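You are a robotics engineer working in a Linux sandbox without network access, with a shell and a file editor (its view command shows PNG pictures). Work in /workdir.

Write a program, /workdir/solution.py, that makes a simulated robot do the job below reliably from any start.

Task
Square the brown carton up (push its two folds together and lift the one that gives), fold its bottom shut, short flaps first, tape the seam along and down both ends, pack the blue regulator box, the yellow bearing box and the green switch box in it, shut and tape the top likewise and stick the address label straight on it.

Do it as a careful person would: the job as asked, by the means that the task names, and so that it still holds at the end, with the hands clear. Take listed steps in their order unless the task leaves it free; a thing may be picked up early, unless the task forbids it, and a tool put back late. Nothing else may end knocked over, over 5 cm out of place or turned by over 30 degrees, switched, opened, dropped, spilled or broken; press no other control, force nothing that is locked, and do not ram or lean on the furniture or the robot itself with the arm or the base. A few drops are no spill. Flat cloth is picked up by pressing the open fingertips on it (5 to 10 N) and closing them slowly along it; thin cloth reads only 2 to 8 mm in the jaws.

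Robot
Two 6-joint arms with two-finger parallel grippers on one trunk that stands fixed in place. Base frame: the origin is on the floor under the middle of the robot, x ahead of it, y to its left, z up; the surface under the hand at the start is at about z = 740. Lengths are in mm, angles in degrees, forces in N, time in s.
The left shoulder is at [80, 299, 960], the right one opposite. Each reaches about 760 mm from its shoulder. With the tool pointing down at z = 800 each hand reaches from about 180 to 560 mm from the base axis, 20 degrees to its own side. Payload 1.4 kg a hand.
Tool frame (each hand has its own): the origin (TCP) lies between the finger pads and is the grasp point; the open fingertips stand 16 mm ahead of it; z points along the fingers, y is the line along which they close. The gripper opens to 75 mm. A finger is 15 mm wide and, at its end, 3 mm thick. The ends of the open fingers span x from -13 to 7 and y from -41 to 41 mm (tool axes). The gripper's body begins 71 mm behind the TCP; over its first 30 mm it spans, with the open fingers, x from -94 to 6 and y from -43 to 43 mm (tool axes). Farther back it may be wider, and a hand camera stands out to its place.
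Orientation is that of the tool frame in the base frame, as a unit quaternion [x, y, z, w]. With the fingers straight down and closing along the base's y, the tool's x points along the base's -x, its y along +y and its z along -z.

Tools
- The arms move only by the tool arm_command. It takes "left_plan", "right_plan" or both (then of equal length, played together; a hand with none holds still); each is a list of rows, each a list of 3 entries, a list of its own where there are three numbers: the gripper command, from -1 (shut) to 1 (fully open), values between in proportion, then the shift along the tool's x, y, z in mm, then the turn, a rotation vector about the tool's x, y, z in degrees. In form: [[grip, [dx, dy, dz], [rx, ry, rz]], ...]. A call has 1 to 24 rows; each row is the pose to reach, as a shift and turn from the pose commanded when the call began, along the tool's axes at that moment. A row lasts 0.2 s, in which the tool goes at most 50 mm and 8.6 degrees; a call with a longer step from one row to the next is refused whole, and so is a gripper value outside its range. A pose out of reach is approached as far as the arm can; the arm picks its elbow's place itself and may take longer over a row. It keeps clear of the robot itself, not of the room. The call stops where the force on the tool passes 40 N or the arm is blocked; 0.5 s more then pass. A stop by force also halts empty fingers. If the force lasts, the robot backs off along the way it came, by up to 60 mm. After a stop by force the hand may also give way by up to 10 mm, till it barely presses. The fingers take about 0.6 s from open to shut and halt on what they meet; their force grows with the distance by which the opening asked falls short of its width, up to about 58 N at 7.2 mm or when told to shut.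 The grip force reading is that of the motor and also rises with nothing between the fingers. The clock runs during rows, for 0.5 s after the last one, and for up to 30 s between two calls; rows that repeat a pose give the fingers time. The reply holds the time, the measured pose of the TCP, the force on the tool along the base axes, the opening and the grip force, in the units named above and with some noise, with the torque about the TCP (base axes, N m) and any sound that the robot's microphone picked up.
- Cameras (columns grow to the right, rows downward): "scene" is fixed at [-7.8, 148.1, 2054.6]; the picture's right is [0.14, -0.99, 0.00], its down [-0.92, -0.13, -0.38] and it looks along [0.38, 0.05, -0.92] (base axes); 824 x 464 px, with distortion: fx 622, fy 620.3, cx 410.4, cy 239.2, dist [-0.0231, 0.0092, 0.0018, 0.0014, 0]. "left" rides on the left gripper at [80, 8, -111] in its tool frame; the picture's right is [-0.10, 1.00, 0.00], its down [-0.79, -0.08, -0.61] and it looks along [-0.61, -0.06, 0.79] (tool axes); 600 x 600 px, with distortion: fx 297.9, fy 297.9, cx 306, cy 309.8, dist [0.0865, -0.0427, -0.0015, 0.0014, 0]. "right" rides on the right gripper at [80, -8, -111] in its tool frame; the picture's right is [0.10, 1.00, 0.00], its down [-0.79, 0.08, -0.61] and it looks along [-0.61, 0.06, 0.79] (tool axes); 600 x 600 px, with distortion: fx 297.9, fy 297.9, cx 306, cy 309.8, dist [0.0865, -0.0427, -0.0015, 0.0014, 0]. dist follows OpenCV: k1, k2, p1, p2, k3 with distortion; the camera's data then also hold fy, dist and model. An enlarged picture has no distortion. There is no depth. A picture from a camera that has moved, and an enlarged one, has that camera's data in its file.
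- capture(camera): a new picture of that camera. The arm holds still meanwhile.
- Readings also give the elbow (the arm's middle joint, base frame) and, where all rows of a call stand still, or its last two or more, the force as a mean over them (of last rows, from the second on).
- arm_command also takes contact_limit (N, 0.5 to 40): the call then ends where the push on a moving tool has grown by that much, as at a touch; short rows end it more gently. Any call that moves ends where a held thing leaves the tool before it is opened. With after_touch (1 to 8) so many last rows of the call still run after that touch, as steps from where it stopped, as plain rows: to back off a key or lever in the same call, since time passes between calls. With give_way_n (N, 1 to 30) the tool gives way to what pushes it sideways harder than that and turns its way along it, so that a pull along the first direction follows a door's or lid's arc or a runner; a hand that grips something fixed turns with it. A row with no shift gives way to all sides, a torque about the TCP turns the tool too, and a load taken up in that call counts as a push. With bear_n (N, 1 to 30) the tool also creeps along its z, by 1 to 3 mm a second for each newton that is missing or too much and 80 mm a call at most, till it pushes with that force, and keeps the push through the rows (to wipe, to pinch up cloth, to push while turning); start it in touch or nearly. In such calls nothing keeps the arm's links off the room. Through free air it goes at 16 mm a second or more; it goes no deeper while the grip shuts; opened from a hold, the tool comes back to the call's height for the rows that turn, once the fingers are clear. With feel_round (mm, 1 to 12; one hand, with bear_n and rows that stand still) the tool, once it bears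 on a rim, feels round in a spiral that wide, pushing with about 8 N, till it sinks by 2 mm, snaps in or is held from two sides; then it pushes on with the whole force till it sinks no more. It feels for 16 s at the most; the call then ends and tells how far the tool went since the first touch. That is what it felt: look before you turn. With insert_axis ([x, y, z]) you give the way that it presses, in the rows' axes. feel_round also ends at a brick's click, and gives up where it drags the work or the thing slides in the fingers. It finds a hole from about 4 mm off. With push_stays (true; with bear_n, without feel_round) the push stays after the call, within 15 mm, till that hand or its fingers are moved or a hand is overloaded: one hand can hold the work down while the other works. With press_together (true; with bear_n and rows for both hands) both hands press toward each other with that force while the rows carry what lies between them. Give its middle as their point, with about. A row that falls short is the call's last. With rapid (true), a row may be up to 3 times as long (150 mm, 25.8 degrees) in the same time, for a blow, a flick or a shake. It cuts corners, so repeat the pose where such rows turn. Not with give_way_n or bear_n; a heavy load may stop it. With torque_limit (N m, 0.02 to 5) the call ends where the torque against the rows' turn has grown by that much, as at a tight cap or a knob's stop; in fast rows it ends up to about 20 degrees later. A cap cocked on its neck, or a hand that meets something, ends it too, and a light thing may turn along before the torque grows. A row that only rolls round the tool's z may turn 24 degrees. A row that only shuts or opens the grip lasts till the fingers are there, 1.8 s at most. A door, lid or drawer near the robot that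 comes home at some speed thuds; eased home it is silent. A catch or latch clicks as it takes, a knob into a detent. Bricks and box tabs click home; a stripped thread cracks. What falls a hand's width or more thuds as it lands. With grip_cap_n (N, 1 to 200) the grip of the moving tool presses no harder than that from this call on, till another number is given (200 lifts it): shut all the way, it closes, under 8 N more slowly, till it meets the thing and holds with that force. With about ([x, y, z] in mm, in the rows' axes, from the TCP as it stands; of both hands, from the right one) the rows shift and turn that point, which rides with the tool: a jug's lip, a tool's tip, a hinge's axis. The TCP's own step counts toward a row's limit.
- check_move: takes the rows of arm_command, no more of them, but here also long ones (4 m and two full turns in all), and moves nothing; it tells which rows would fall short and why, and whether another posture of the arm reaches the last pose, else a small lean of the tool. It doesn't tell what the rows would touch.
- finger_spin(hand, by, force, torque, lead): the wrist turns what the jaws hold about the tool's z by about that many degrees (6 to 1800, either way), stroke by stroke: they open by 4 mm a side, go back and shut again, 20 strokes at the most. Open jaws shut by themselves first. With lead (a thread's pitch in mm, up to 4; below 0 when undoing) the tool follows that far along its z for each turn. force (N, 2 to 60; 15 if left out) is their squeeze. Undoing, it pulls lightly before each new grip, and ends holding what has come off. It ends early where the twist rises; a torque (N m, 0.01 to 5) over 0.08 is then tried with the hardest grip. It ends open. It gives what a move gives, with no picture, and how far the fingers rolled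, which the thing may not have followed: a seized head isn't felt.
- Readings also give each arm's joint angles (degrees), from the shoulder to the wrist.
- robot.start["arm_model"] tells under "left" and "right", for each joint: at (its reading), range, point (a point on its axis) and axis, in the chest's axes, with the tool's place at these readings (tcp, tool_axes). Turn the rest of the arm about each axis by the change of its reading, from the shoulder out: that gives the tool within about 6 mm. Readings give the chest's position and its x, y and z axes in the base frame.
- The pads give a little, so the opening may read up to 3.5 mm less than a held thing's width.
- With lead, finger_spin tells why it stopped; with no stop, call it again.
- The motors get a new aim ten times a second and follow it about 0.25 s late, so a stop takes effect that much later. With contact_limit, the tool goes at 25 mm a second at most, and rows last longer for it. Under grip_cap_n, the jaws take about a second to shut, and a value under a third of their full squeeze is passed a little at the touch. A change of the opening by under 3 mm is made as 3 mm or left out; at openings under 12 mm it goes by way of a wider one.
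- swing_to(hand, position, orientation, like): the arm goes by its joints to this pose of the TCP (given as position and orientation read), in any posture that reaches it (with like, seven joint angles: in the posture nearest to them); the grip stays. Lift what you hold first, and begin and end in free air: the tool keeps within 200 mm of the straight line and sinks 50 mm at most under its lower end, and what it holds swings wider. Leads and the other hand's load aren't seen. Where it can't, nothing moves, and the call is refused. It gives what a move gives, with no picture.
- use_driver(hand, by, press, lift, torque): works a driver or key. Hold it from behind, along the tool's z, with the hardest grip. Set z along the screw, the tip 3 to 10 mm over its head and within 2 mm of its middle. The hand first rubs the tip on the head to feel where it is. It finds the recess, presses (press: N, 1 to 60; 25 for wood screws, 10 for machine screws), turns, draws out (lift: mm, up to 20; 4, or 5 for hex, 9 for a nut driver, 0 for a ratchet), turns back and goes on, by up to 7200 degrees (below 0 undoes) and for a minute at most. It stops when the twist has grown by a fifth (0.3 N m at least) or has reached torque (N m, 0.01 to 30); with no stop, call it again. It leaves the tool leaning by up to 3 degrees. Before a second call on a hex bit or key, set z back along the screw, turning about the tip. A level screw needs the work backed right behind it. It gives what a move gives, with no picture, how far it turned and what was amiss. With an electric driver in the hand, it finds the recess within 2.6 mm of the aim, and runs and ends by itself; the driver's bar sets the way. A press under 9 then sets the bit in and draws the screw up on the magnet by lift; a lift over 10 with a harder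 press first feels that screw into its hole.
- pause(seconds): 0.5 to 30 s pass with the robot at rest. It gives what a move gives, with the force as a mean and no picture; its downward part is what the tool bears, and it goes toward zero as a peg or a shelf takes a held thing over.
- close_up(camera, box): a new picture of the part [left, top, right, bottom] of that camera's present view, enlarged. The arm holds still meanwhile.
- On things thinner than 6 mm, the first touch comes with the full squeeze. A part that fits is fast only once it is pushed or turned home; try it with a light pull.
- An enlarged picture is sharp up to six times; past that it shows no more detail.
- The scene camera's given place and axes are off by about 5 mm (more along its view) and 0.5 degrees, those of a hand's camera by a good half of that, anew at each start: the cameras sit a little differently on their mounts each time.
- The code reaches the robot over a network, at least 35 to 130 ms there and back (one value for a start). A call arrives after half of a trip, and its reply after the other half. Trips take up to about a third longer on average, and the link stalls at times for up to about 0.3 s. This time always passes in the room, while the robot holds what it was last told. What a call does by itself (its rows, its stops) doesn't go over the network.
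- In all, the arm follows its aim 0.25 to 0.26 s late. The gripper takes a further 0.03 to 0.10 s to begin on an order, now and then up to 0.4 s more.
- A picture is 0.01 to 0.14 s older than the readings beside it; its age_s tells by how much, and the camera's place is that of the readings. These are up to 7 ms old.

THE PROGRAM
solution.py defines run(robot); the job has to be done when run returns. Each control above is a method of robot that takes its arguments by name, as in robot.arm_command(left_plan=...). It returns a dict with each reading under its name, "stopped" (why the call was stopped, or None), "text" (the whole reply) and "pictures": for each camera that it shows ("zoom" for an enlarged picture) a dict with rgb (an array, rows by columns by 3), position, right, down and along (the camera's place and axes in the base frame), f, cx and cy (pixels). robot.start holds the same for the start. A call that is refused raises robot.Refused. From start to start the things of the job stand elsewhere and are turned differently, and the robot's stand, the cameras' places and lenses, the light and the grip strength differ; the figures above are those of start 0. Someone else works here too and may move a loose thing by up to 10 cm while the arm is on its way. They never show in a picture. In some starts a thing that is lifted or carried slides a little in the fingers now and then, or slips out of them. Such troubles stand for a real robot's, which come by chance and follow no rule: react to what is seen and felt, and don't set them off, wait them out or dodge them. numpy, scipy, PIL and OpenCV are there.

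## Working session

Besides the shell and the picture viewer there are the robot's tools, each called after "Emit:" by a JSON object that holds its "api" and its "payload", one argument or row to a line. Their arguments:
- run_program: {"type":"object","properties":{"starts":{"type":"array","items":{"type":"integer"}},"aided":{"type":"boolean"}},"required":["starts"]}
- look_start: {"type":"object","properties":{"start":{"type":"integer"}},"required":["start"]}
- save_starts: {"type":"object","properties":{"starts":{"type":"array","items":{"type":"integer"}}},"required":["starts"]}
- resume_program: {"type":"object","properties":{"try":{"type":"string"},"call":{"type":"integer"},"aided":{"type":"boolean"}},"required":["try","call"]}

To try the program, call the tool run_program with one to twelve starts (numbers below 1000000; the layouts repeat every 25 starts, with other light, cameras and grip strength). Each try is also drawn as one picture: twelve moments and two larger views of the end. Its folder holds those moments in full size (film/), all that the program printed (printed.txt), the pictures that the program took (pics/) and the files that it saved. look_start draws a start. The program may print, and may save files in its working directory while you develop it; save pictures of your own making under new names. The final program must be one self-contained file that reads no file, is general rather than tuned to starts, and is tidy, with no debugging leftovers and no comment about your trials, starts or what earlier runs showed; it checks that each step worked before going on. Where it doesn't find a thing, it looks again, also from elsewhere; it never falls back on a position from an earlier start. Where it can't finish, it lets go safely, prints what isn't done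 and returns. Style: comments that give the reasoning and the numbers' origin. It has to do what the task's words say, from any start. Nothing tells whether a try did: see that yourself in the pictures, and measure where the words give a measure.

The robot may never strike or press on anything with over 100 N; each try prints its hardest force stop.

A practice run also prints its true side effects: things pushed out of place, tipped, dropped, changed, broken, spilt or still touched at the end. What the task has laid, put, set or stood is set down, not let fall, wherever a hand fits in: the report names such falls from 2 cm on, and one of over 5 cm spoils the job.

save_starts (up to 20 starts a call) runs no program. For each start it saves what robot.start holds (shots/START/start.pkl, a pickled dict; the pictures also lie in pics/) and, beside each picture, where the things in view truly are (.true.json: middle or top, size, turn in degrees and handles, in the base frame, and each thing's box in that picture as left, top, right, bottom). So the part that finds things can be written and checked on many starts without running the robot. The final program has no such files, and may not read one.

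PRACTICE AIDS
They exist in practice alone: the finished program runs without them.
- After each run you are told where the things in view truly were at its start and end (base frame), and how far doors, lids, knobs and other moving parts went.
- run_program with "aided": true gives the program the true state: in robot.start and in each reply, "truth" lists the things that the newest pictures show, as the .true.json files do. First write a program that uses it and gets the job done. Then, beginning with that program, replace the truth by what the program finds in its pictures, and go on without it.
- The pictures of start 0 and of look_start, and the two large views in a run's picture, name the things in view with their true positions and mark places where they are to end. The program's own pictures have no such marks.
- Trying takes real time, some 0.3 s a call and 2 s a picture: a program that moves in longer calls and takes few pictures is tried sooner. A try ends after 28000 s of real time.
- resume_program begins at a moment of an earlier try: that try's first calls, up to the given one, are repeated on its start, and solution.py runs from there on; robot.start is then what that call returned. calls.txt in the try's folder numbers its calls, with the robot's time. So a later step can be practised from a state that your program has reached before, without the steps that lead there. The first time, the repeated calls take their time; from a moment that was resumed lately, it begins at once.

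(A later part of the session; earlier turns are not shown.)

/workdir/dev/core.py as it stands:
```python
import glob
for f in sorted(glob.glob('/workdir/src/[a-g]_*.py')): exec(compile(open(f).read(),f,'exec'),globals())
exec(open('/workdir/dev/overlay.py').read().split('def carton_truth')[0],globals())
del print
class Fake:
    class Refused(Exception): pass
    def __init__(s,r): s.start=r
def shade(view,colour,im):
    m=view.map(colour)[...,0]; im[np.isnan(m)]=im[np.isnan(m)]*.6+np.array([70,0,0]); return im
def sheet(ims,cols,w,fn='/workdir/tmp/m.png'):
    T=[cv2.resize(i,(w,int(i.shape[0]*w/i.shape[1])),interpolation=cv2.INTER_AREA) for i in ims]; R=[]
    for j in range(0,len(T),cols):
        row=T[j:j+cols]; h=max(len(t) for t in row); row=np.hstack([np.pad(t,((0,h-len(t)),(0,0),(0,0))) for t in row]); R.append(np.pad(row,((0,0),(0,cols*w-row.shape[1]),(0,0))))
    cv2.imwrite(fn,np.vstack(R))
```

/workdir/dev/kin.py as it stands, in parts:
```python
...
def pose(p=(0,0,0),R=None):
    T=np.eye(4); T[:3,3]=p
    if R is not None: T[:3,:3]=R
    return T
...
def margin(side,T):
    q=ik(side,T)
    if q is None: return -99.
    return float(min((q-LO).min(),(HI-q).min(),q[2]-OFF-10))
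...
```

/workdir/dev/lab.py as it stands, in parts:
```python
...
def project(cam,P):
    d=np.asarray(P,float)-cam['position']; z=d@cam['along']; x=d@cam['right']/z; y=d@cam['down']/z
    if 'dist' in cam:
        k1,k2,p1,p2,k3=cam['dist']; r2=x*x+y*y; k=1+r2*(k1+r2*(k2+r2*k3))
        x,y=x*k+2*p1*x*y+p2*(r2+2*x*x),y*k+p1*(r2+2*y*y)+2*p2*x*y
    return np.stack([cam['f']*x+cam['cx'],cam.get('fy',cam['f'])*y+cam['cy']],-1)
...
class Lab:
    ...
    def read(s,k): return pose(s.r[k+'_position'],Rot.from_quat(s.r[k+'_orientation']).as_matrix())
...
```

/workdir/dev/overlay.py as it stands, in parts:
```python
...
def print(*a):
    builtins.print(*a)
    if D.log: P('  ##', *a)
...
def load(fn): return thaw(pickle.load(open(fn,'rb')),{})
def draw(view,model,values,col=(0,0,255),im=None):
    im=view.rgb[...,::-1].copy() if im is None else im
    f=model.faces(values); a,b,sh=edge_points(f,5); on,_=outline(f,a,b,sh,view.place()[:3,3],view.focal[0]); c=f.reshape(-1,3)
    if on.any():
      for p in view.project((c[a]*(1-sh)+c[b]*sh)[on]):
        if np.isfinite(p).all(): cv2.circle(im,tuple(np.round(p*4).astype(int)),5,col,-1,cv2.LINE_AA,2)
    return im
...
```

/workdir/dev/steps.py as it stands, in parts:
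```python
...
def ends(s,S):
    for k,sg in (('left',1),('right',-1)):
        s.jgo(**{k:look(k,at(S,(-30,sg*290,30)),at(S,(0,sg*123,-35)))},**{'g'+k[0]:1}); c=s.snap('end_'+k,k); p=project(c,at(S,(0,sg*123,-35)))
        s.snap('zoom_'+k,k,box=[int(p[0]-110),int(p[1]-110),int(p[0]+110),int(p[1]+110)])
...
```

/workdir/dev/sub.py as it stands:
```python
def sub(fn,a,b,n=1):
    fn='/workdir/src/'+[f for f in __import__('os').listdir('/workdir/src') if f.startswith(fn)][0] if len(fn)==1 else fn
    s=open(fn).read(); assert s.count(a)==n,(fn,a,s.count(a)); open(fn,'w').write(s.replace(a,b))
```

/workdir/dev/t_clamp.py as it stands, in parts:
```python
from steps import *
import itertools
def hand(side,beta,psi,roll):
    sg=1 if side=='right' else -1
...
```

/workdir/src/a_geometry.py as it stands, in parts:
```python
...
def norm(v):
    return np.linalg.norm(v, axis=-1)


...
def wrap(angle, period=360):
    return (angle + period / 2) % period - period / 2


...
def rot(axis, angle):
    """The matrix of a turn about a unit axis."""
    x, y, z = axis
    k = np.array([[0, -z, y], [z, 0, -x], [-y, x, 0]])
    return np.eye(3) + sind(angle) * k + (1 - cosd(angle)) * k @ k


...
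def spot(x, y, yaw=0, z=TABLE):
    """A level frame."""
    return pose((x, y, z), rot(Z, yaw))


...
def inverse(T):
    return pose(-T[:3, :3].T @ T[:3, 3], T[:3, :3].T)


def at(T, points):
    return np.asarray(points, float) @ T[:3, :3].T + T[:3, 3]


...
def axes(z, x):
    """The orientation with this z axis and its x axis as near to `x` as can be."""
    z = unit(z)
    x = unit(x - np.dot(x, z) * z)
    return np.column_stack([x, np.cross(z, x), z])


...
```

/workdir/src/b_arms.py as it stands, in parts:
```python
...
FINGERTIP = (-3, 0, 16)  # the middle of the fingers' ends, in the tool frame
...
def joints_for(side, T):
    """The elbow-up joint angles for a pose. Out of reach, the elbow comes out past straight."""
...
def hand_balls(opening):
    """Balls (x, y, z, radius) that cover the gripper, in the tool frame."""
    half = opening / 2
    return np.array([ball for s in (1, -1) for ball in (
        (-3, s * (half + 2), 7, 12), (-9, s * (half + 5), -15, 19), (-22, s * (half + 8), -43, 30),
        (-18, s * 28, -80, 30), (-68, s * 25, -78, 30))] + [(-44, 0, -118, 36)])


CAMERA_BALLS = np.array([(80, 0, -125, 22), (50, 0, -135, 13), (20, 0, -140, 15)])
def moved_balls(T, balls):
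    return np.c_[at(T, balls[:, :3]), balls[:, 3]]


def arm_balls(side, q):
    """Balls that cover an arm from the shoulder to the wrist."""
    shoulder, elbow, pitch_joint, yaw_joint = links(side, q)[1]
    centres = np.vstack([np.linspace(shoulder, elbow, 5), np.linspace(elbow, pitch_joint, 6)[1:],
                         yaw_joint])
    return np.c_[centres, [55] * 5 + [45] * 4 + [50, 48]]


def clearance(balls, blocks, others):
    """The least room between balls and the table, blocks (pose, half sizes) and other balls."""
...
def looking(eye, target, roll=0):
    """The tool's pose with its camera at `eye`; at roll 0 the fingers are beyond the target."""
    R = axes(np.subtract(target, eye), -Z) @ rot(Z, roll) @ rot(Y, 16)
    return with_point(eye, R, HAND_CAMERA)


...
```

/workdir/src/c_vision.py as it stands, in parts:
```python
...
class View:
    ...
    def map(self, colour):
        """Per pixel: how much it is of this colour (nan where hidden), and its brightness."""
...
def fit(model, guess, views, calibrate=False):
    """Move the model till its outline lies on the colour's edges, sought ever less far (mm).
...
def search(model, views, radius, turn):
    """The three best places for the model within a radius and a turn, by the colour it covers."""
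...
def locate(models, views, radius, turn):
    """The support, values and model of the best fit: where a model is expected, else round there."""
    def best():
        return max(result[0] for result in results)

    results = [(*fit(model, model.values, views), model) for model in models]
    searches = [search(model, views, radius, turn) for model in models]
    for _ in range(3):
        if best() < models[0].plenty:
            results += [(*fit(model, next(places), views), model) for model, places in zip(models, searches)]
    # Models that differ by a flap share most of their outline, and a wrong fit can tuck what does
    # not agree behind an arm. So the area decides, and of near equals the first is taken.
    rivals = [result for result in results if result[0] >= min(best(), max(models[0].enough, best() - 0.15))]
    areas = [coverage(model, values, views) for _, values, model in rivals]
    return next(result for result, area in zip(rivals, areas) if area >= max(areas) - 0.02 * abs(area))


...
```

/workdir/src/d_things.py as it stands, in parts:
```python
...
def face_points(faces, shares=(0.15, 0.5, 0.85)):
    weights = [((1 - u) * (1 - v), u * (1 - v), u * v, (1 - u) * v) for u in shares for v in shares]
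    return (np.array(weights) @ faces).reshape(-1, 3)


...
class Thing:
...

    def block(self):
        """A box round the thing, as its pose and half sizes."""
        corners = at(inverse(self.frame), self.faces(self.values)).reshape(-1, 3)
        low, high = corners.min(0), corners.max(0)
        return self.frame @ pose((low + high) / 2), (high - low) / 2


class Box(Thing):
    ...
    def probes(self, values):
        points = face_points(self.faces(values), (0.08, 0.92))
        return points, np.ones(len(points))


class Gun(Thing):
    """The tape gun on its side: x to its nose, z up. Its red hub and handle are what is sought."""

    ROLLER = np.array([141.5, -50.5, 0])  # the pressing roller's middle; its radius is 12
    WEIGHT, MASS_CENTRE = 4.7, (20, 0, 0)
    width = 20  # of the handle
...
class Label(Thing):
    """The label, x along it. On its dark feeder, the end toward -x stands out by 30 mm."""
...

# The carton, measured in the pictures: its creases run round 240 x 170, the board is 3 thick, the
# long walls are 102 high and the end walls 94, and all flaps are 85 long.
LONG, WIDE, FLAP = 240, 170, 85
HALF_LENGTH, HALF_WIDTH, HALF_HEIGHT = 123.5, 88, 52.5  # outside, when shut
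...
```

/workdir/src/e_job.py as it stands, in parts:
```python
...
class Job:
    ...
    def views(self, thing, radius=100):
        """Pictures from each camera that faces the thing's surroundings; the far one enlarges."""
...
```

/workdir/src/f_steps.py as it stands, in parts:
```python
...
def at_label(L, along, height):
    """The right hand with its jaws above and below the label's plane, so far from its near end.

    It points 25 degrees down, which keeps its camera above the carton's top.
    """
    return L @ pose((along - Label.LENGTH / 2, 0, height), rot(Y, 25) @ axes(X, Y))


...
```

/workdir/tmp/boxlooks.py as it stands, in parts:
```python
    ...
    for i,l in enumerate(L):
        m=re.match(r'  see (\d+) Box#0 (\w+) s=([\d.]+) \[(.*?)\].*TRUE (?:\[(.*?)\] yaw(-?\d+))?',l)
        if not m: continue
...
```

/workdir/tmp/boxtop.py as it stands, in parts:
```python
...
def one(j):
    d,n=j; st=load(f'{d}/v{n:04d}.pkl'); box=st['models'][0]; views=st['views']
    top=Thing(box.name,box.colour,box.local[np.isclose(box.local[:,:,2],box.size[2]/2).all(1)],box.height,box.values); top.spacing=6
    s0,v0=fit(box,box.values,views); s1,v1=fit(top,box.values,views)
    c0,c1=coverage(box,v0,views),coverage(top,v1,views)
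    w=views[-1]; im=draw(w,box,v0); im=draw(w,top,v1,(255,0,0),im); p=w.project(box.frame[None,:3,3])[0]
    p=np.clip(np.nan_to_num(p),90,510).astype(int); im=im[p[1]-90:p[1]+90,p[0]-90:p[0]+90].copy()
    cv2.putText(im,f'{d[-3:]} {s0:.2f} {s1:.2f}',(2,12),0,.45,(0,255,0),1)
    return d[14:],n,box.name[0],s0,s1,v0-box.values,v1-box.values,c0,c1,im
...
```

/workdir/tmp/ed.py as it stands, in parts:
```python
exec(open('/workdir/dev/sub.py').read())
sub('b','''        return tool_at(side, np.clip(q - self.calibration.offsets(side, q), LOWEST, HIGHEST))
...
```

View /workdir/tmp/m.png

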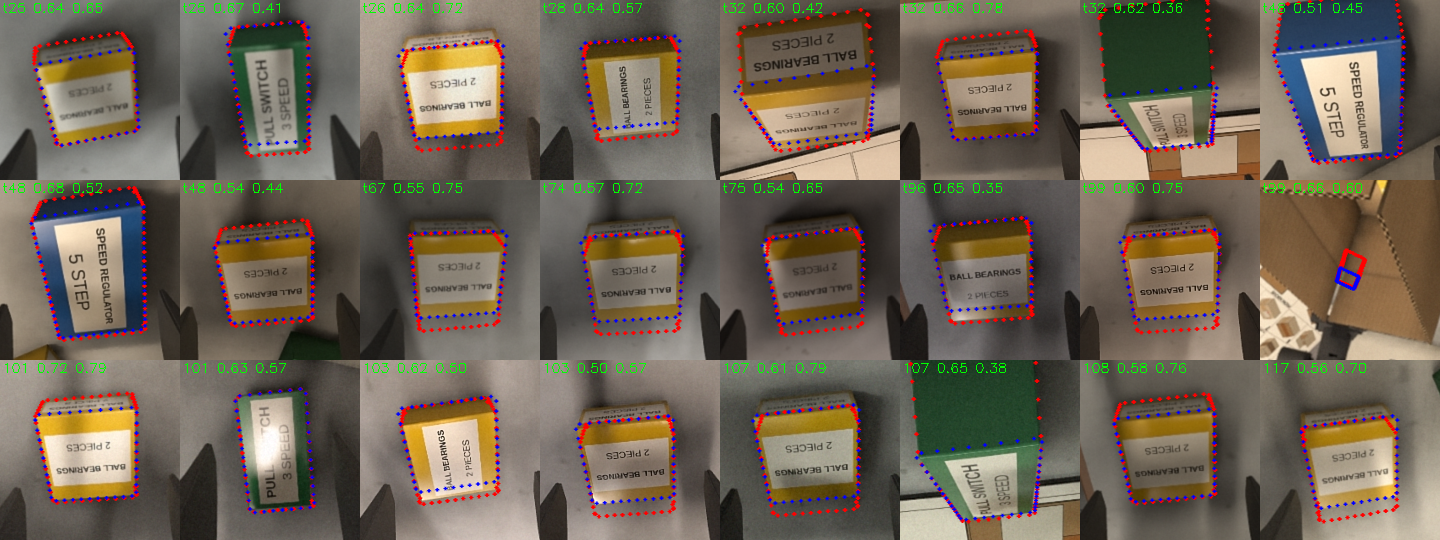

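```bash
cd /workdir && for d in runs/08[1245]_start*; do echo -n "$(basename $d):$(ls $d | wc -l) "; done; echo; find runs -type f | wc -l; find runs -type f | sed 's/.*\.//' | sort | uniq -c; du -sh runs shots tmp dev; ls dev; ls tmp | wc -l; ls tmp | head -60; ls shots | head -30; ls shots/0; ls -la solution.py src
```

```text
081_start25:162 081_start26:157 081_start28:237 081_start30:174 081_start31:158 081_start32:209 081_start33:275 081_start35:237 081_start37:166 081_start39:219 081_start46:169 081_start48:192 082_start52:0 082_start54:0 082_start59:0 082_start61:0 082_start63:0 082_start65:0 082_start66:0 082_start67:0 082_start69:0 082_start70:0 082_start72:0 082_start74:0 084_start75:0 084_start77:0 084_start80:0 084_start82:0 084_start84:0 084_start86:0 084_start91:0 084_start92:0 084_start94:0 084_start96:0 084_start97:0 084_start99:0 085_start101:0 085_start102:0 085_start103:0 085_start104:0 085_start106:0 085_start107:0 085_start108:0 085_start109:0 085_start110:0 085_start111:0 085_start112:0 085_start117:0 
7779
   3355 jpg
   3550 pkl
    413 png
    116 py
    345 txt
5.0G	runs
115M	shots
12M	tmp
392K	dev
__pycache__
again.py
bench.py
build.sh
core.py
errs.py
head.py
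kin.py
lab.py
last.sh
lg.sh
mont.py
overlay.py
overview.py
relook.py
steps.py
sub.py
t_block.py
t_box.py
t_cal.py
t_cal2.py
t_clamp.py
t_clamp2.py
t_col.py
t_col2.py
t_col3.py
t_design.py
t_dry.py
t_fit.py
t_fric.py
t_g.py
t_hist.py
t_k.py
t_kin.py
t_pinch.py
t_place.py
t_place2.py
t_reach.py
t_rest.py
t_sag.py
t_stiff.py
t_tape_kin.py
t_tips.py
t_turn.py
tapes.py
topview.py
38
b1.txt
b2.txt
cal.pkl
d1.txt
d2.txt
dry
e1.py
e2.py
e3.py
ed.py
edge.py
hist.py
hist2.py
m.png
m2.png
ov0.png
ov1.png
ov2.png
r1.txt
r2.txt
recal.py
sag.py
spy.py
t.py
t_c.py
t_case.py
t_gunreach.py
t_lab.py
t_mc.py
t_snap.py
t_tape2.py
t_tapec.py
t_top.py
top.py
var.py
x1.py
x_far.py
x_pop.py
0
1
10
11
12
13
14
15
16
17
18
19
2
20
21
22
23
24
3
4
5
6
7
8
9
pics
start.pkl
-rw-r--r-- 1 agent agent 107401 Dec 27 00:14 solution.py

src:
total 116
drwxr-xr-x  2 agent agent  4096 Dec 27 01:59 .
drwxr-xr-x 16 agent agent  4096 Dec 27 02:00 ..
-rw-r--r--  1 agent agent  3134 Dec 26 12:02 a_geometry.py
-rw-r--r--  1 agent agent 15465 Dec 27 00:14 b_arms.py
-rw-r--r--  1 agent agent 20702 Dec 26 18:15 c_vision.py
-rw-r--r--  1 agent agent  9496 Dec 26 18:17 d_things.py
-rw-r--r--  1 agent agent  7554 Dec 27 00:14 e_job.py
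-rw-r--r--  1 agent agent 39401 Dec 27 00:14 f_steps.py
-rw-r--r--  1 agent agent  1602 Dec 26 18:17 g_run.py
```

```bash
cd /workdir
# my own overlay's picture dumps of old tries; logs stay
find runs -maxdepth 2 -type f \( -name 'v[0-9]*.pkl' -o -name 'v[0-9]*.jpg' -o -name 'mark[0-9]*.pkl' -o -name 'cal[0-9]*.pkl' \) | grep -E 'runs/0(69|7[0-8]|80)_' | xargs rm -f
find runs -maxdepth 2 -type f -name 'mark[0-9]*.pkl' | grep -E 'runs/079_' | xargs rm -f
du -sh runs; du -sm runs/* | sort -n | tail -4
cat > tmp/ed1.py <<'EOF'
exec(open('dev/sub.py').read())
sub('d','''    def block(self):
        """A box round the thing, as its pose and half sizes."""''','''    def guises(self):
        """The models of what its colour may show of it."""
        return [self]

    def block(self):
        """A box round the thing, as its pose and half sizes."""''')
sub('d','''        points = face_points(self.faces(values), (0.08, 0.92))
        return points, np.ones(len(points))
''','''        points = face_points(self.faces(values), (0.08, 0.92))
        return points, np.ones(len(points))

    def guises(self):
        # Seen steeply, a side with a sticker shows no colour, which would shift the fit by 12 mm.
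        top = copy.copy(self)
        top.local = self.local[:1]
        return [self, top]
''')
sub('a','import itertools\n','import copy\nimport itertools\n')
sub('c','''    results = [(*fit(model, model.values, views), model) for model in models]
''','''    def attempt(model, guess):
        fits = [fit(guise, guess, views) for guise in model.guises()]
        return (*max(fits, key=lambda result: result[0]), model)

    results = [attempt(model, model.values) for model in models]
''')
sub('c','''            results += [(*fit(model, next(places), views), model) for model, places in zip(models, searches)]''','''            results += [attempt(model, next(places)) for model, places in zip(models, searches)]''')
sub('d','''

# The carton, measured in the pictures''','''

class HangingLabel(Thing):
    """The label as it hangs from the jaws of a hand that is at `hand`.

    Values: how far it has slid along the fingers and across them, its turn between the pads, its
    height over them, and by how much it droops at its near and far ends.
    """

    PADS = pose(R=axes(Y, Z))  # in the tool's frame: x along the fingers, z up through the label
    spread = (6, 8, 10, 4, 10, 15)
    enough = 0.5

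    def __init__(self, hand):
        self.colour, self.pads, self.values = "pale", hand @ self.PADS, np.array([0, 0, 0, 0, 5, 30.0])

    def faces(self, values):
        slopes = np.linspace(*values[4:], 4)
        spine = np.cumsum([0 * X] + [rot(Y, slope) @ X * Label.LENGTH / 4 for slope in slopes], axis=0)
        faces = [(a - 38 * Y, b - 38 * Y, b + 38 * Y, a + 38 * Y) for a, b in zip(spine, spine[1:])]
        return at(self.pads @ spot(*values[:4]), faces)


# The carton, measured in the pictures''')
EOF
python3 tmp/ed1.py; cat dev/sub.py
cat > tmp/hang.py <<'EOF'
import re,glob,sys
exec(open('/workdir/dev/core.py').read())
ims=[]
for d in sorted(glob.glob('/workdir/runs/081_start*')+glob.glob('/workdir/runs/079_start*')):
    L=open(d+'/log.txt').read().split('\n')
    I=[k for k,l in enumerate(L) if 'stick_label  #0' in l]
    if not I: continue
    sees=[l for l in L[I[-1]:] if l.startswith('  see')]
    if len(sees)<4 or 'Label' not in sees[3]: continue
    st=load(f'{d}/v{int(sees[1].split()[1]):04d}.pkl'); views=st['views']; S=st['models'][0].frame
    tip=np.array(re.search(r'tip\[(.*?)\]',[l for l in L[I[-1]:] if 'stick_label:' in l][0])[1].split(),float)
    H=at_label(S @ pose((-FLAP / 2, 0, 0), rot(Z, 90)),22,110); H[:3,3]+=tip-at(H,FINGERTIP)
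    m=HangingLabel(H); s,v=fit(m,m.values,views)
    m2=HangingLabel(H@m.PADS@spot(0,0,7,0)@inverse(m.PADS)); s2,v2=fit(m2,m2.values,views)
    s3,v3=fit(m,m.values,views[:1])
    val=lambda l: np.array(re.search(r'\[(.*?)\]',l)[1].split(),float)
    c,l=val(sees[2]),val(sees[3]); off=at(inverse(spot(*c[:3])),(l[0],l[1],0))[:2]+(42.5,0)
    print(d[14:],''.join(w.camera[0] for w in views),f'{s:.2f}',v,'| from 7:',f'{s2:.2f}',round(v2[2]+7,1),'| scene',f'{s3:.2f}',v3[2].round(1),'| final',round(wrap(l[2]-c[2]-90,180),1),off)
    row=[]
    for w in views:
        im=draw(w,m,v); p=w.project(m.faces(v).mean((0,1))[None])[0]; r=130
        im=cv2.getRectSubPix(im,(2*r,2*r),tuple(np.nan_to_num(p).astype(float))); row.append(im)
    ims.append(np.hstack(row+[0*row[0]]*(2-len(row))))
sheet(ims,4,400)
EOF
time python3 tmp/hang.py
```

```text
2.9G	runs
165	runs/081_start35
174	runs/079_start29
191	runs/081_start33
211	runs/079_start34
def sub(fn,a,b,n=1):
    fn='/workdir/src/'+[f for f in __import__('os').listdir('/workdir/src') if f.startswith(fn)][0] if len(fn)==1 else fn
    s=open(fn).read(); assert s.count(a)==n,(fn,a,s.count(a)); open(fn,'w').write(s.replace(a,b))
079_start27 sl 0.42 [ 2.3  1.3 -1.4  0.7  4.4 29.8] | from 7: 0.42 -0.7 | scene 0.47 -1.3 | final 0.8 [-4.4 17.9]
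079_start29 sl 0.30 [-0.3  0.9  0.4 -0.1  4.8 30. ] | from 7: 0.29 3.5 | scene 0.43 0.4 | final 1.3 [ 0.2 13.6]
079_start36 sl 0.24 [ 1.5  0.9 -2.1  0.4  4.6 29.4] | from 7: 0.24 -1.0 | scene 0.31 -1.5 | final 0.4 [-0.2 19.6]
081_start25 sl 0.00 [ 0.  0.  0.  0.  5. 30.] | from 7: 0.00 7.0 | scene 0.00 0.0 | final -0.5 [2.  2.5]
081_start26 sl 0.08 [ 0.1 -0.5 -2.1  0.1  4.6 28.6] | from 7: 0.08 -0.2 | scene 0.00 0.0 | final 0.4 [-1.4  6.6]
081_start28 sl 0.33 [ 2.3 -1.3 -0.9  0.6  4.4 30. ] | from 7: 0.29 0.0 | scene 0.38 -0.9 | final 0.6 [0.1 5.9]
081_start30 sl 0.43 [-1.9  0.7 -2.2 -0.6  3.9 27.2] | from 7: 0.43 -1.4 | scene 0.44 0.7 | final 0.3 [-1.5  0.2]
081_start31 sl 0.29 [ 2.  -1.7 -3.5  0.6  4.7 29.7] | from 7: 0.29 -2.5 | scene 0.33 -3.2 | final -0.3 [-0.6  4.3]
081_start32 sl 0.47 [-0.1 -3.5 -1.6  1.3  4.6 30. ] | from 7: 0.37 3.9 | scene 0.47 -2.5 | final 1.0 [-0.3  2.7]
081_start33 sl 0.27 [ 0.3 -0.6 -1.7  0.2  4.9 29. ] | from 7: 0.25 -0.5 | scene 0.27 -0.9 | final 0.7 [-0.2  2.6]
081_start35 sl 0.33 [-0.5 -1.7  0.7  1.5  4.3 30. ] | from 7: 0.28 5.0 | scene 0.38 -1.0 | final 0.2 [-0.4  0.9]
081_start37 sl 0.37 [-0.6  0.2 -1.9  1.3  4.3 27.9] | from 7: 0.39 -1.4 | scene 0.50 -5.6 | final 0.0 [-2.1  0. ]
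081_start39 sl 0.00 [ 0.  0.  0.  0.  5. 30.] | from 7: 0.00 7.0 | scene 0.00 0.0 | final -0.5 [-1.3  5.7]
081_start46 sl 0.41 [-0.3 -3.  -1.7 -0.7  4.4 30.2] | from 7: 0.29 -0.2 | scene 0.43 -1.2 | final -0.3 [-0.7 -1.2]
081_start48 sl 0.12 [ 0.   0.8 -0.4 -0.1  5.5 28.5] | from 7: 0.14 1.5 | scene 0.00 0.0 | final 0.5 [-6.7  6.8]
real	0m2.596s
user	0m2.596s
sys	0m0.109s
```

View /workdir/tmp/m.png

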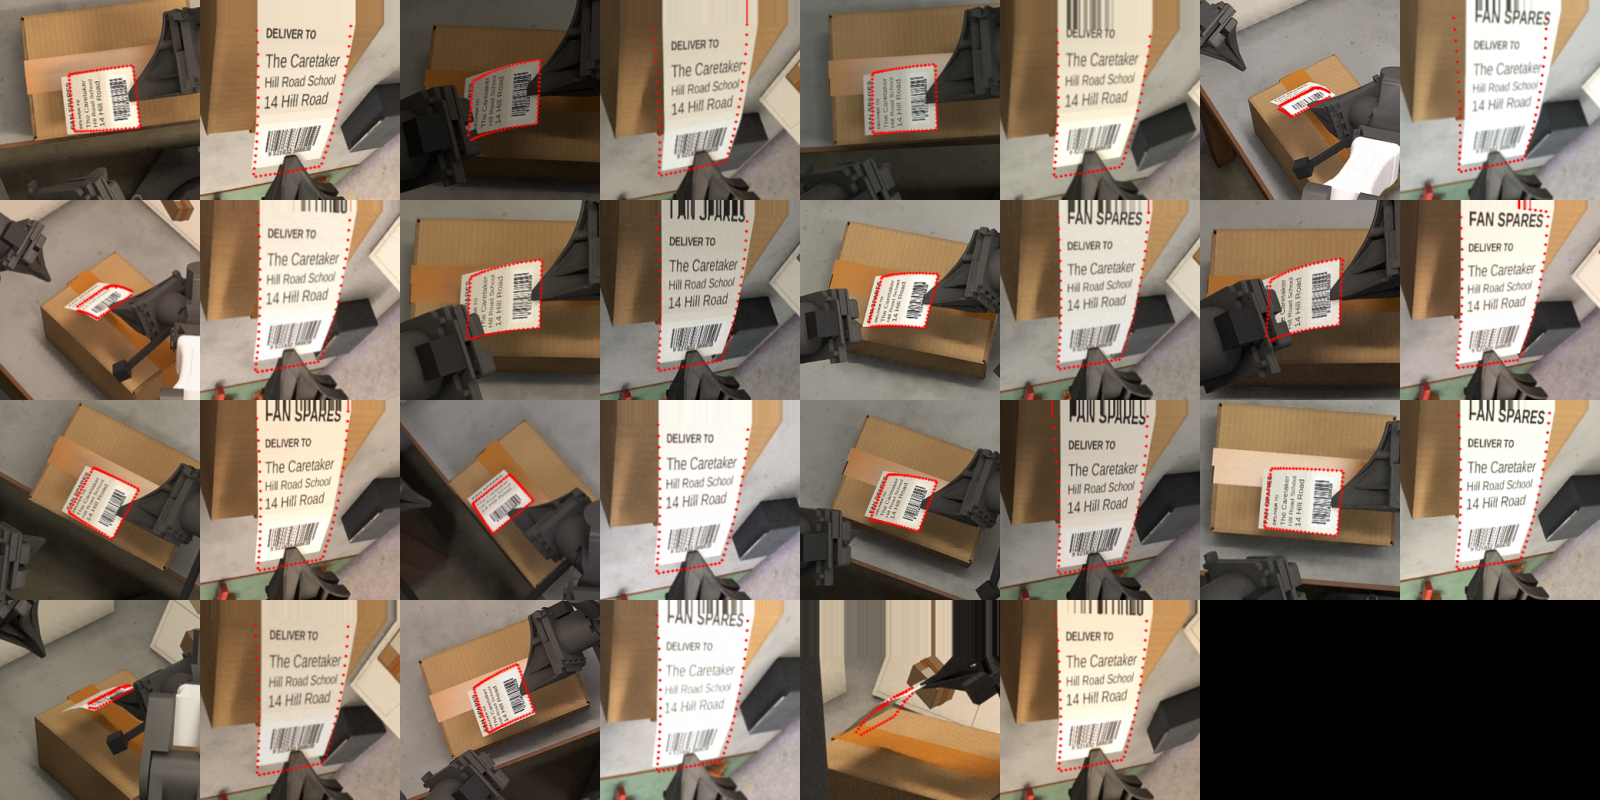

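```bash
cd /workdir && cat src/b_arms.py
```

```text
# ---------------------------------------------------------------------------- kinematics
# From robot.start["arm_model"]: a base turn, three parallel joints, a wrist yaw and a roll.
# The readings' third entry is no joint and is left out.

UPPER_ARM, FOREARM, WRIST_LINK = 264.0, 252.2, 74.0
ELBOW_CROOK = 13.76  # the forearm's bend: the arm is straight at this elbow reading
WRIST_TO_TCP = np.array([44.3, 0, 166.0])
# The elbow stays 15 degrees bent; any straighter, the robot may bend it the wrong way.
LOWEST = np.array([-148, -88, ELBOW_CROOK + 15, -88, 2, -118])
HIGHEST = np.array([173, 118, 175, 88, 178, 118])
# N m per radian, from how far the joints trail under the tape gun's weight.
STIFFNESS = np.array([80, 80, 80, 10, 10, 10.0])

FINGERTIP = (-3, 0, 16)  # the middle of the fingers' ends, in the tool frame
FINGER_BACK = (7, 0, 16)  # the end of their straight side; the other side slopes away


def arm_base(side):
    return np.array([60.0, 300 * SIGN[side], 960])


def links(side, q):
    """The tool's pose, and the places of shoulder, elbow and the two wrist joints."""
    s = -SIGN[side]
    heading = rot(Z, s * q[0])
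    pitch = q[1] + q[2] + q[3]
    points = [arm_base(side) + 20 * heading[:, 0]]
    for length, a in ((UPPER_ARM, q[1]), (FOREARM, q[1] + q[2] - ELBOW_CROOK), (WRIST_LINK, pitch)):
        points.append(points[-1] + length * (sind(a) * heading[:, 0] + cosd(a) * Z))
    R = heading @ rot(Y, pitch) @ rot(X, s * (q[4] - 90)) @ rot(Z, s * q[5])
    return pose(points[-1] + R @ WRIST_TO_TCP, R), np.array(points)


def tool_at(side, q):
    return links(side, q)[0]


def own_weight(side, q):
    """The torques on the three parallel joints from 8 N at elbow and wrist and 10 N in the hand."""
    T, points = links(side, q)
    out = np.vstack([points[:3], at(T, (-44, 0, -100))]) @ unit(points[0] - arm_base(side))
    return np.triu(out - out[:3, None]) @ (0, 8, 8, 10) / 1000


def joints_for(side, T):
    """The elbow-up joint angles for a pose. Out of reach, the elbow comes out past straight."""
    s = -SIGN[side]
    wrist = at(T, -WRIST_TO_TCP) - arm_base(side)
    heading = np.degrees(np.arctan2(wrist[1], wrist[0]))
    R = rot(Z, -heading) @ T[:3, :3]
    pitch = wrap(np.degrees(np.arctan2(R[0, 2], R[2, 2])) - 150) + 150
    yaw = -np.degrees(np.arcsin(np.clip(R[1, 2], -1, 1)))
    rest = (rot(Y, pitch) @ rot(X, yaw)).T @ R
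    roll = np.degrees(np.arctan2(rest[1, 0], rest[0, 0]))
    out = norm(wrist[:2]) - 20 - WRIST_LINK * sind(pitch)
    up = wrist[2] - WRIST_LINK * cosd(pitch)
    span = np.hypot(out, up)
    bend = np.arccos(np.clip((span ** 2 - UPPER_ARM ** 2 - FOREARM ** 2)
                             / (2 * UPPER_ARM * FOREARM), -1, 1))
    shoulder = np.degrees(np.arctan2(out, up)
                          - np.arctan2(FOREARM * np.sin(bend), UPPER_ARM + FOREARM * np.cos(bend)))
    elbow = np.degrees(bend) + ELBOW_CROOK
    too_far = max(0, span - UPPER_ARM - FOREARM)
    return np.array([s * heading, shoulder, elbow - too_far / 4, pitch - shoulder - elbow,
                     90 + s * yaw, s * roll])


def margin(side, T):
    """Degrees left to the nearest joint's end at this pose; below 0 it is out of reach."""
    q = joints_for(side, T)
    return min((q - LOWEST).min(), (HIGHEST - q).min())


def with_point(place, R, point=FINGERTIP):
    """The pose of this orientation that brings a point of the tool to a place."""
    return pose(np.asarray(place, float) - R @ point, R)


def bearing(side, T, *loads):
    """The command that leaves the soft arm at T under outer loads, each (place, force)."""
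    q = joints_for(side, T)
    here = tool_at(side, q)
    torque = np.zeros(6)
    for i, step in enumerate(np.eye(6) * 0.01):
        moved = tool_at(side, q + step) @ inverse(here)
        work = sum((at(moved, place) - place) @ force for place, force in loads)
        torque[i] = work / 1000 / np.radians(0.01)
    return tool_at(side, q - np.degrees(torque / STIFFNESS)) @ inverse(here) @ T


def pressing(side, T, force, point=FINGERTIP):
    """The command with which a point of the tool, held up at T, pushes with this force."""
    return bearing(side, T, (at(T, point), -np.asarray(force, float)))


def leaned(side, T, point=FINGERTIP):
    """T tipped outward about a point of the tool, as little as it takes to come within reach."""
    outward = unit((T[:3, 3] - arm_base(side)) * (1, 1, 0))
    for lean in range(0, 61, 3):
        tipped = with_point(at(T, point), rot(np.cross(outward, Z), lean) @ T[:3, :3], point)
        if margin(side, tipped) > 5:
            return tipped
    return T


def hand_balls(opening):
    """Balls (x, y, z, radius) that cover the gripper, in the tool frame."""
    half = opening / 2
    return np.array([ball for s in (1, -1) for ball in (
        (-3, s * (half + 2), 7, 12), (-9, s * (half + 5), -15, 19), (-22, s * (half + 8), -43, 30),
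        (-18, s * 28, -80, 30), (-68, s * 25, -78, 30))] + [(-44, 0, -118, 36)])


CAMERA_BALLS = np.array([(80, 0, -125, 22), (50, 0, -135, 13), (20, 0, -140, 15)])


def moved_balls(T, balls):
    return np.c_[at(T, balls[:, :3]), balls[:, 3]]


def arm_balls(side, q):
    """Balls that cover an arm from the shoulder to the wrist."""
    shoulder, elbow, pitch_joint, yaw_joint = links(side, q)[1]
    centres = np.vstack([np.linspace(shoulder, elbow, 5), np.linspace(elbow, pitch_joint, 6)[1:],
                         yaw_joint])
    return np.c_[centres, [55] * 5 + [45] * 4 + [50, 48]]


def clearance(balls, blocks, others):
    """The least room between balls and the table, blocks (pose, half sizes) and other balls."""
    room = [balls[:, 2] - TABLE, (norm(balls[:, None, :3] - others[:, :3]) - others[:, 3]).min(1)]
    for T, half in blocks:
        beyond = np.abs(at(inverse(T), balls[:, :3])) - half
        room.append(norm(np.maximum(beyond, 0)) + np.minimum(beyond.max(1), 0))
    return (np.min(room, axis=0) - balls[:, 3]).min()


# ---------------------------------------------------------------------------- moving the arms

def other(side):
    return SIDES[side == "left"]


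def both(make):
    """A pose or a list of poses for each hand, as the arguments of a move."""
    return {side: make(side) for side in SIDES}


HAND_CAMERA = np.array([80, 0, -111])  # in the tool frame
SIGHT = rot(Y, -16) @ Z  # the middle of its free view: 22 degrees above the fingertips


def looking(eye, target, roll=0):
    """The tool's pose with its camera at `eye`; at roll 0 the fingers are beyond the target."""
    R = axes(np.subtract(target, eye), -Z) @ rot(Z, roll) @ rot(Y, 16)
    return with_point(eye, R, HAND_CAMERA)


def viewpoint(side, target, swing=0):
    """A pose in reach from which the hand's camera looks down on a place."""
    back = rot(Z, swing) @ unit((arm_base(side) - target) * (1, 1, 0))
    poses = [looking(target + back * distance + 290 * Z, target, roll)
             for distance in range(100, 400, 40) for roll in (0, 30, -30)]
    return next((T for T in poses if margin(side, T) > 8), REST[side])


# Beside the work, out of the scene camera's way and with the whole carton in the hands' view.
REST = both(lambda side: looking((230, 390 * SIGN[side], 1050), (425, 0, 850), 15 * SIGN[side]))


class Arms:
    """Moves the hands to true poses, keeping count of what the robot was last told."""

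    ROW = 0.2  # s a row lasts

    def __init__(self, robot, calibration):
        self.robot, self.calibration = robot, calibration
        self.reading = robot.start
        self.aim = both(self.read)  # commands are relative to the last one, so it has to be known
        self.adrift = set(SIDES)  # hands whose aim is known only to within the joints' friction
        self.jaws = both(self.opening)
        self.carried = both(lambda side: np.zeros((0, 4)))  # balls round a held thing
        self.blocks = {}  # what stands in the way, by name
        self.moves = 0  # tells whether anything may have changed since a look
        self.heard = ""  # the sounds during the last move

    def call(self, name, **arguments):
        try:
            reply = getattr(self.robot, name)(**arguments)
        except self.robot.Refused as refusal:
            raise Setback(f"the robot refused: {refusal}")
        if "left_position" in reply:
            self.reading = reply
        return reply

    def read(self, side):
        turn = Rotation.from_quat(self.reading[side + "_orientation"]).as_matrix()
        return pose(self.reading[side + "_position"], turn)

    def read_joints(self, side):
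        return np.delete(self.reading[side + "_joint angles"], 2)

    def opening(self, side):
        return self.reading[side + "_opening"]

    def true_joints(self, side):
        q = self.read_joints(side)
        return q + self.calibration.offsets(side, q)

    def where(self, side):
        """Where the tool truly is."""
        return self.calibration.correction(side, self.read_joints(side)) @ self.read(side)

    def goal(self, side):
        """Where the tool would truly be if nothing held it back."""
        return self.calibration.correction(side, joints_for(side, self.aim[side])) @ self.aim[side]

    def command(self, side, T):
        """What the robot has to be told for a true pose; cut back to the joints' ranges."""
        q = joints_for(side, T)
        q[2] = max(q[2], ELBOW_CROOK)
        q -= self.calibration.offsets(side, q)
        # Shoulder and wrist make up for the elbow, so that the tool merely falls short.
        q += max(LOWEST[2] - q[2], 0) * np.array([0, -0.5, 1, -0.5, 0, 0])
        return tool_at(side, np.clip(q, LOWEST, HIGHEST))

    def balls(self, side, q):
        on_tool = np.vstack([hand_balls(self.jaws[side]), CAMERA_BALLS, self.carried[side]])
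        return np.vstack([moved_balls(tool_at(side, q), on_tool), arm_balls(side, q)])

    def move(self, speed=150, turn=35, jaws=None, wait=0, **ways):
        """Go straight through the poses given for each hand, both keeping step.

        `jaws` gives openings by hand, `wait` the seconds to stay at the end. A stop is a Setback.
        """
        ways = {side: [self.command(side, T) for T in np.reshape(way, (-1, 4, 4))]
                for side, way in ways.items()}
        rows = {side: [self.aim[side]] for side in ways}
        for i in range(max(map(len, ways.values()))):
            legs = {side: (rows[side][-1], way[min(i, len(way) - 1)]) for side, way in ways.items()}
            seconds = max(max(np.divide(gap(*leg), (speed, turn))) for leg in legs.values())
            # Near full reach a short way is a wide turn of the joints, which trail unevenly.
            swing = max(np.abs(joints_for(side, A) - joints_for(side, B)).max() for side, (A, B) in legs.items())
            count = int(max(seconds, swing / 45) / self.ROW) + 1
            for side, leg in legs.items():
                rows[side] += [blend(*leg, (k + 1) / count) for k in range(count)]
        self.jaws.update(jaws or {})
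        self.play({side: path[1:] + path[-1:] * round(wait / self.ROW)
                   for side, path in rows.items()})

    def play(self, rows, **options):
        """Send commands row by row, in calls of the 24 rows that the robot takes at most."""
        self.heard = ""
        for first in range(0, max(map(len, rows.values())), 24):
            plans = {}
            for side, path in rows.items():
                steps = [inverse(self.aim[side]) @ T for T in path[first:first + 24]]
                grip = float(np.clip(self.jaws[side] / 37.5 - 1, -1, 1))
                plans[side + "_plan"] = [[grip, T[:3, 3].round(2).tolist(),
                                          turn_of(T[:3, :3]).round(3).tolist()] for T in steps]
            reply = self.call("arm_command", **plans, **options)
            self.moves += 1
            self.heard += " ".join(line for line in reply["text"].split("\n") if line.startswith("heard"))
            for side, path in rows.items():
                # After a stop the robot takes the measured pose as its command.
                self.aim[side] = self.read(side) if reply["stopped"] else path[first:first + 24][-1]
            if "out of reach" in reply["text"]:
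                self.adrift |= set(rows)
            if reply["stopped"]:
                self.adrift = set(SIDES)  # a hand that only held still may be stopped as well
                raise Setback(f"the arm stopped: {reply['stopped']}")

    def fingers(self, side, opening, force=None):
        """Set the jaws and give them the second they take; returns the opening reached."""
        self.jaws[side] = opening
        self.play({side: [self.aim[side]] * 5}, **({"grip_cap_n": force} if force else {}))
        return self.opening(side)

    def settle(self, side, T, **options):
        """Go to T and make up for what friction left of the way (8 mm with a level hand).

        Once they move again the joints slip a little farther than told, so three quarters will do.
        """
        self.move(**{side: T}, **options)
        short = T[:3, 3] - self.where(side)[:3, 3]
        if norm(short) > 25:
            raise Setback(f"something is in the {side} hand's way")
        if norm(short) > 2:
            self.move(**{side: pose(0.75 * short) @ T}, **options)

    def route(self, side, T, others):
        """Joint angles on a short way to T that keeps 20 mm clear, or comes nearest to that."""
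        def detours(end):
            return [], [raised(end, 70)], [pose((-30, 60 * SIGN[side], 130)) @ end]

        start = self.goal(side)
        blocks = list(self.blocks.values())
        least, best = np.inf, None
        for vias in itertools.product(detours(start), ([], [REST[side]]), detours(T)):
            stops = [start, *(leaned(side, V) for V in sum(vias, [])), T]
            stops = np.clip([joints_for(side, stop) for stop in stops], LOWEST, HIGHEST)
            way = [q for a, b in zip(stops, stops[1:])
                   for q in np.linspace(a, b, int(np.abs(b - a).max() / 4) + 2)[1:]]
            cost = 30 * len(way)
            for q in way:
                if cost < least:
                    cost += max(20 - clearance(self.balls(side, q), blocks, others), 0) ** 2
            if cost < least:
                least, best = cost, way
        return best

    def travel(self, jaws=None, **goals):
        """Take the hands through free air, by their joints and round what is in the way."""
        self.jaws.update(jaws or {})
        ways = {}
        for side, T in goals.items():
            mate = other(side)
            there = joints_for(mate, goals[mate]) if mate in goals else self.true_joints(mate)
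            ways[side] = [tool_at(side, q) for q in self.route(side, T, self.balls(mate, there))]
        self.move(speed=230, turn=42, **ways)
        for side in self.adrift & set(goals):
            # swing_to is the one absolute command, so it makes the aim known again.
            aim = self.aim[side]
            self.call("swing_to", hand=side, position=aim[:3, 3].tolist(),
                      orientation=Rotation.from_matrix(aim[:3, :3]).as_quat().tolist(),
                      like=list(self.reading[side + "_joint angles"]))
            self.adrift.remove(side)

    def rest(self, *sides):
        sides = [side for side in sides or SIDES
                 if side in self.adrift or max(gap(self.goal(side), REST[side])) > 15]
        if sides:
            self.travel(**{side: REST[side] for side in sides})
```

```bash
cd /workdir && cat > tmp/boxall.py <<'EOF'
import re,glob,sys
exec(open('/workdir/dev/core.py').read())
from multiprocessing import Pool
jobs=[]
for d in sorted(glob.glob('/workdir/runs/081_start*')+glob.glob('/workdir/runs/079_start*')):
    for l in open(d+'/log.txt'):
        m=re.match(r'  see (\d+) Box#0 (\w+) s=([\d.]+) \[(.*?)\].*TRUE (?:\[(.*?)\] yaw(-?\d+))?',l)
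        if m: jobs.append((d,int(m[1]),m[2],m[5]))
def one(j):
    d,n,cams,t=j; st=load(f'{d}/v{n:04d}.pkl'); b=st['models'][0]; box=Box(b.name,b.size); box.values=b.values
    s1,v1,_=locate([box],st['views'],st['radius'],st['turn'])
    box.guises=lambda:[box]
    s0,v0,_=locate([box],st['views'],st['radius'],st['turn'])
    t=np.array(t.replace(',',' ').split(),float)[:2] if t else np.full(2,np.nan)
    return d[14:],n,cams,box.name[0],s0,s1,v0[:2]-t,v1[:2]-t,wrap(v1[2]-v0[2],90)
R=Pool(2).map(one,jobs)
for r in R:
    if norm(r[6]-r[7])>3 or (r[4]<.5)!=(r[5]<.5): print(*r[:4],f'{r[4]:.2f} {r[5]:.2f}',r[6],r[7],round(r[8]))
print(len(R))
EOF
time python3 tmp/boxall.py
```

```text
multiprocessing.pool.RemoteTraceback: 
"""
Traceback (most recent call last):
  File "/workdir/tmp/boxall.py", line 10, in one
    d,n,cams,t=j; st=load(f'{d}/v{n:04d}.pkl'); b=st['models'][0]; box=Box(b.name,b.size); box.values=b.values
                     ~~~~^^^^^^^^^^^^^^^^^^^^^
  File "<string>", line 34, in load
FileNotFoundError: [Errno 2] No such file or directory: '/workdir/runs/079_start49/v0538.pkl'
"""

The above exception was the direct cause of the following exception:

Traceback (most recent call last):
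  File "/workdir/tmp/boxall.py", line 16, in <module>
    R=Pool(2).map(one,jobs)
FileNotFoundError: [Errno 2] No such file or directory: '/workdir/runs/079_start49/v0538.pkl'

real	0m20.632s
user	0m37.375s
sys	0m0.475s
```

```bash
cd /workdir && sed -i "s/        if m: jobs.append/        if m and __import__('os').path.exists(f'{d}\/v{int(m[1]):04d}.pkl'): jobs.append/" tmp/boxall.py && time python3 tmp/boxall.py
```

```text
079_start29 606 sl y 0.64 0.65 [ 3.4 -2.3] [ 0.4 -4.7] 0
079_start47 550 s g 0.64 0.76 [ 18.7 -10.1] [ 13.1 -13.6] -2
081_start26 510 sl y 0.64 0.72 [-5.  -5.3] [ -3.8 -14. ] 0
081_start46 443 s g 0.73 0.81 [14.4 -4.7] [ 6.6 -6.5] -1
247
real	0m21.002s
user	0m38.638s
sys	0m0.531s
```

```bash
cd /workdir && cat > tmp/lookpose.py <<'EOF'
exec(open('/workdir/dev/core.py').read())
for cx in (405,440):
  S=spot(cx,230,0,845); L=S @ pose((-FLAP / 2, 0, 0), rot(Z, 90))
  H=at_label(L,22,110); q=joints_for('right',H)
  others=np.vstack([moved_balls(H,np.vstack([hand_balls(0),CAMERA_BALLS,moved_balls(inverse(at_label(pose(),0,0)),Label.balls)])),arm_balls('right',q)])
  print('right',round(margin('right',H)))
  for along in (60,100,140,180):
    for up in (230,260,290):
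      for roll in (0,90,180,-90):
        T=looking(at(L,(along,0,up)),at(L,(15,0,70)),roll)
        m=margin('left',T)
        if m>0:
            b=np.vstack([moved_balls(T,np.vstack([hand_balls(45),CAMERA_BALLS])),arm_balls('left',joints_for('left',T))])
            print(cx,along,up,roll,round(m),round(clearance(b,[(spot(cx,230,0,792),np.array([88,123,53]))],others)),at(T,FINGERTIP).round(),joints_for('left',T).round())
EOF
python3 tmp/lookpose.py
```

```text
right 48
405 60 230 0 15 -31 [362. 208. 948.] [ 24.  13.  94.  73.  90. -66.]
405 60 230 180 17 -26 [362. 294. 923.] [-22.  19. 104.  71.  61.  64.]
405 60 260 0 8 -8 [362. 213. 974.] [ 24.  13.  88.  80.  92. -66.]
405 60 260 180 11 -6 [362. 300. 954.] [-23.  17.  98.  77.  63.  65.]
405 60 290 0 1 16 [ 362.  217. 1002.] [ 25.  14.  81.  87.  94. -65.]
405 60 290 180 4 21 [362. 305. 984.] [-23.  15.  92.  84.  65.  65.]
405 100 230 0 13 -5 [362. 222. 968.] [ 15.   8.  94.  75.  78. -75.]
405 100 230 180 11 -22 [362. 302. 926.] [-28.  27. 100.  77.  52.  54.]
405 100 260 0 7 11 [362. 230. 991.] [ 16.   9.  88.  81.  82. -74.]
405 100 260 180 5 -1 [362. 312. 954.] [-28.  24.  95.  83.  55.  55.]
405 100 290 0 1 33 [ 362.  236. 1016.] [ 16.  10.  81.  87.  85. -74.]
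405 140 230 0 8 5 [362. 245. 988.] [  5.   7.  92.  80.  68. -85.]
405 140 230 180 1 -10 [362. 316. 933.] [-32.  35.  94.  87.  47.  43.]
405 140 260 0 3 24 [ 362.  253. 1009.] [  6.   7.  86.  85.  73. -84.]
405 180 230 0 0 26 [ 362.  275. 1006.] [ -6.   8.  87.  88.  60. -96.]
right 45
440 60 230 0 13 -31 [398. 208. 948.] [ 22.  20.  85.  75.  90. -68.]
440 60 230 180 16 -26 [398. 294. 923.] [-20.  25.  95.  72.  60.  67.]
440 60 260 0 6 -8 [398. 213. 974.] [ 22.  21.  78.  82.  92. -68.]
440 60 260 180 9 -6 [398. 300. 954.] [-20.  23.  89.  79.  63.  67.]
440 60 290 180 3 21 [398. 305. 984.] [-20.  23.  82.  85.  64.  67.]
440 100 230 0 11 -5 [398. 222. 968.] [ 13.  16.  85.  77.  78. -76.]
440 100 230 180 9 -22 [398. 302. 926.] [-25.  33.  91.  79.  51.  57.]
440 100 260 0 5 11 [398. 230. 991.] [ 14.  17.  78.  83.  82. -76.]
440 100 260 180 4 -1 [398. 312. 954.] [-25.  30.  86.  84.  54.  58.]
440 140 230 0 6 5 [398. 245. 988.] [  4.  14.  82.  82.  68. -85.]
440 140 260 0 1 24 [ 398.  253. 1009.] [  5.  15.  76.  87.  73. -84.]
```

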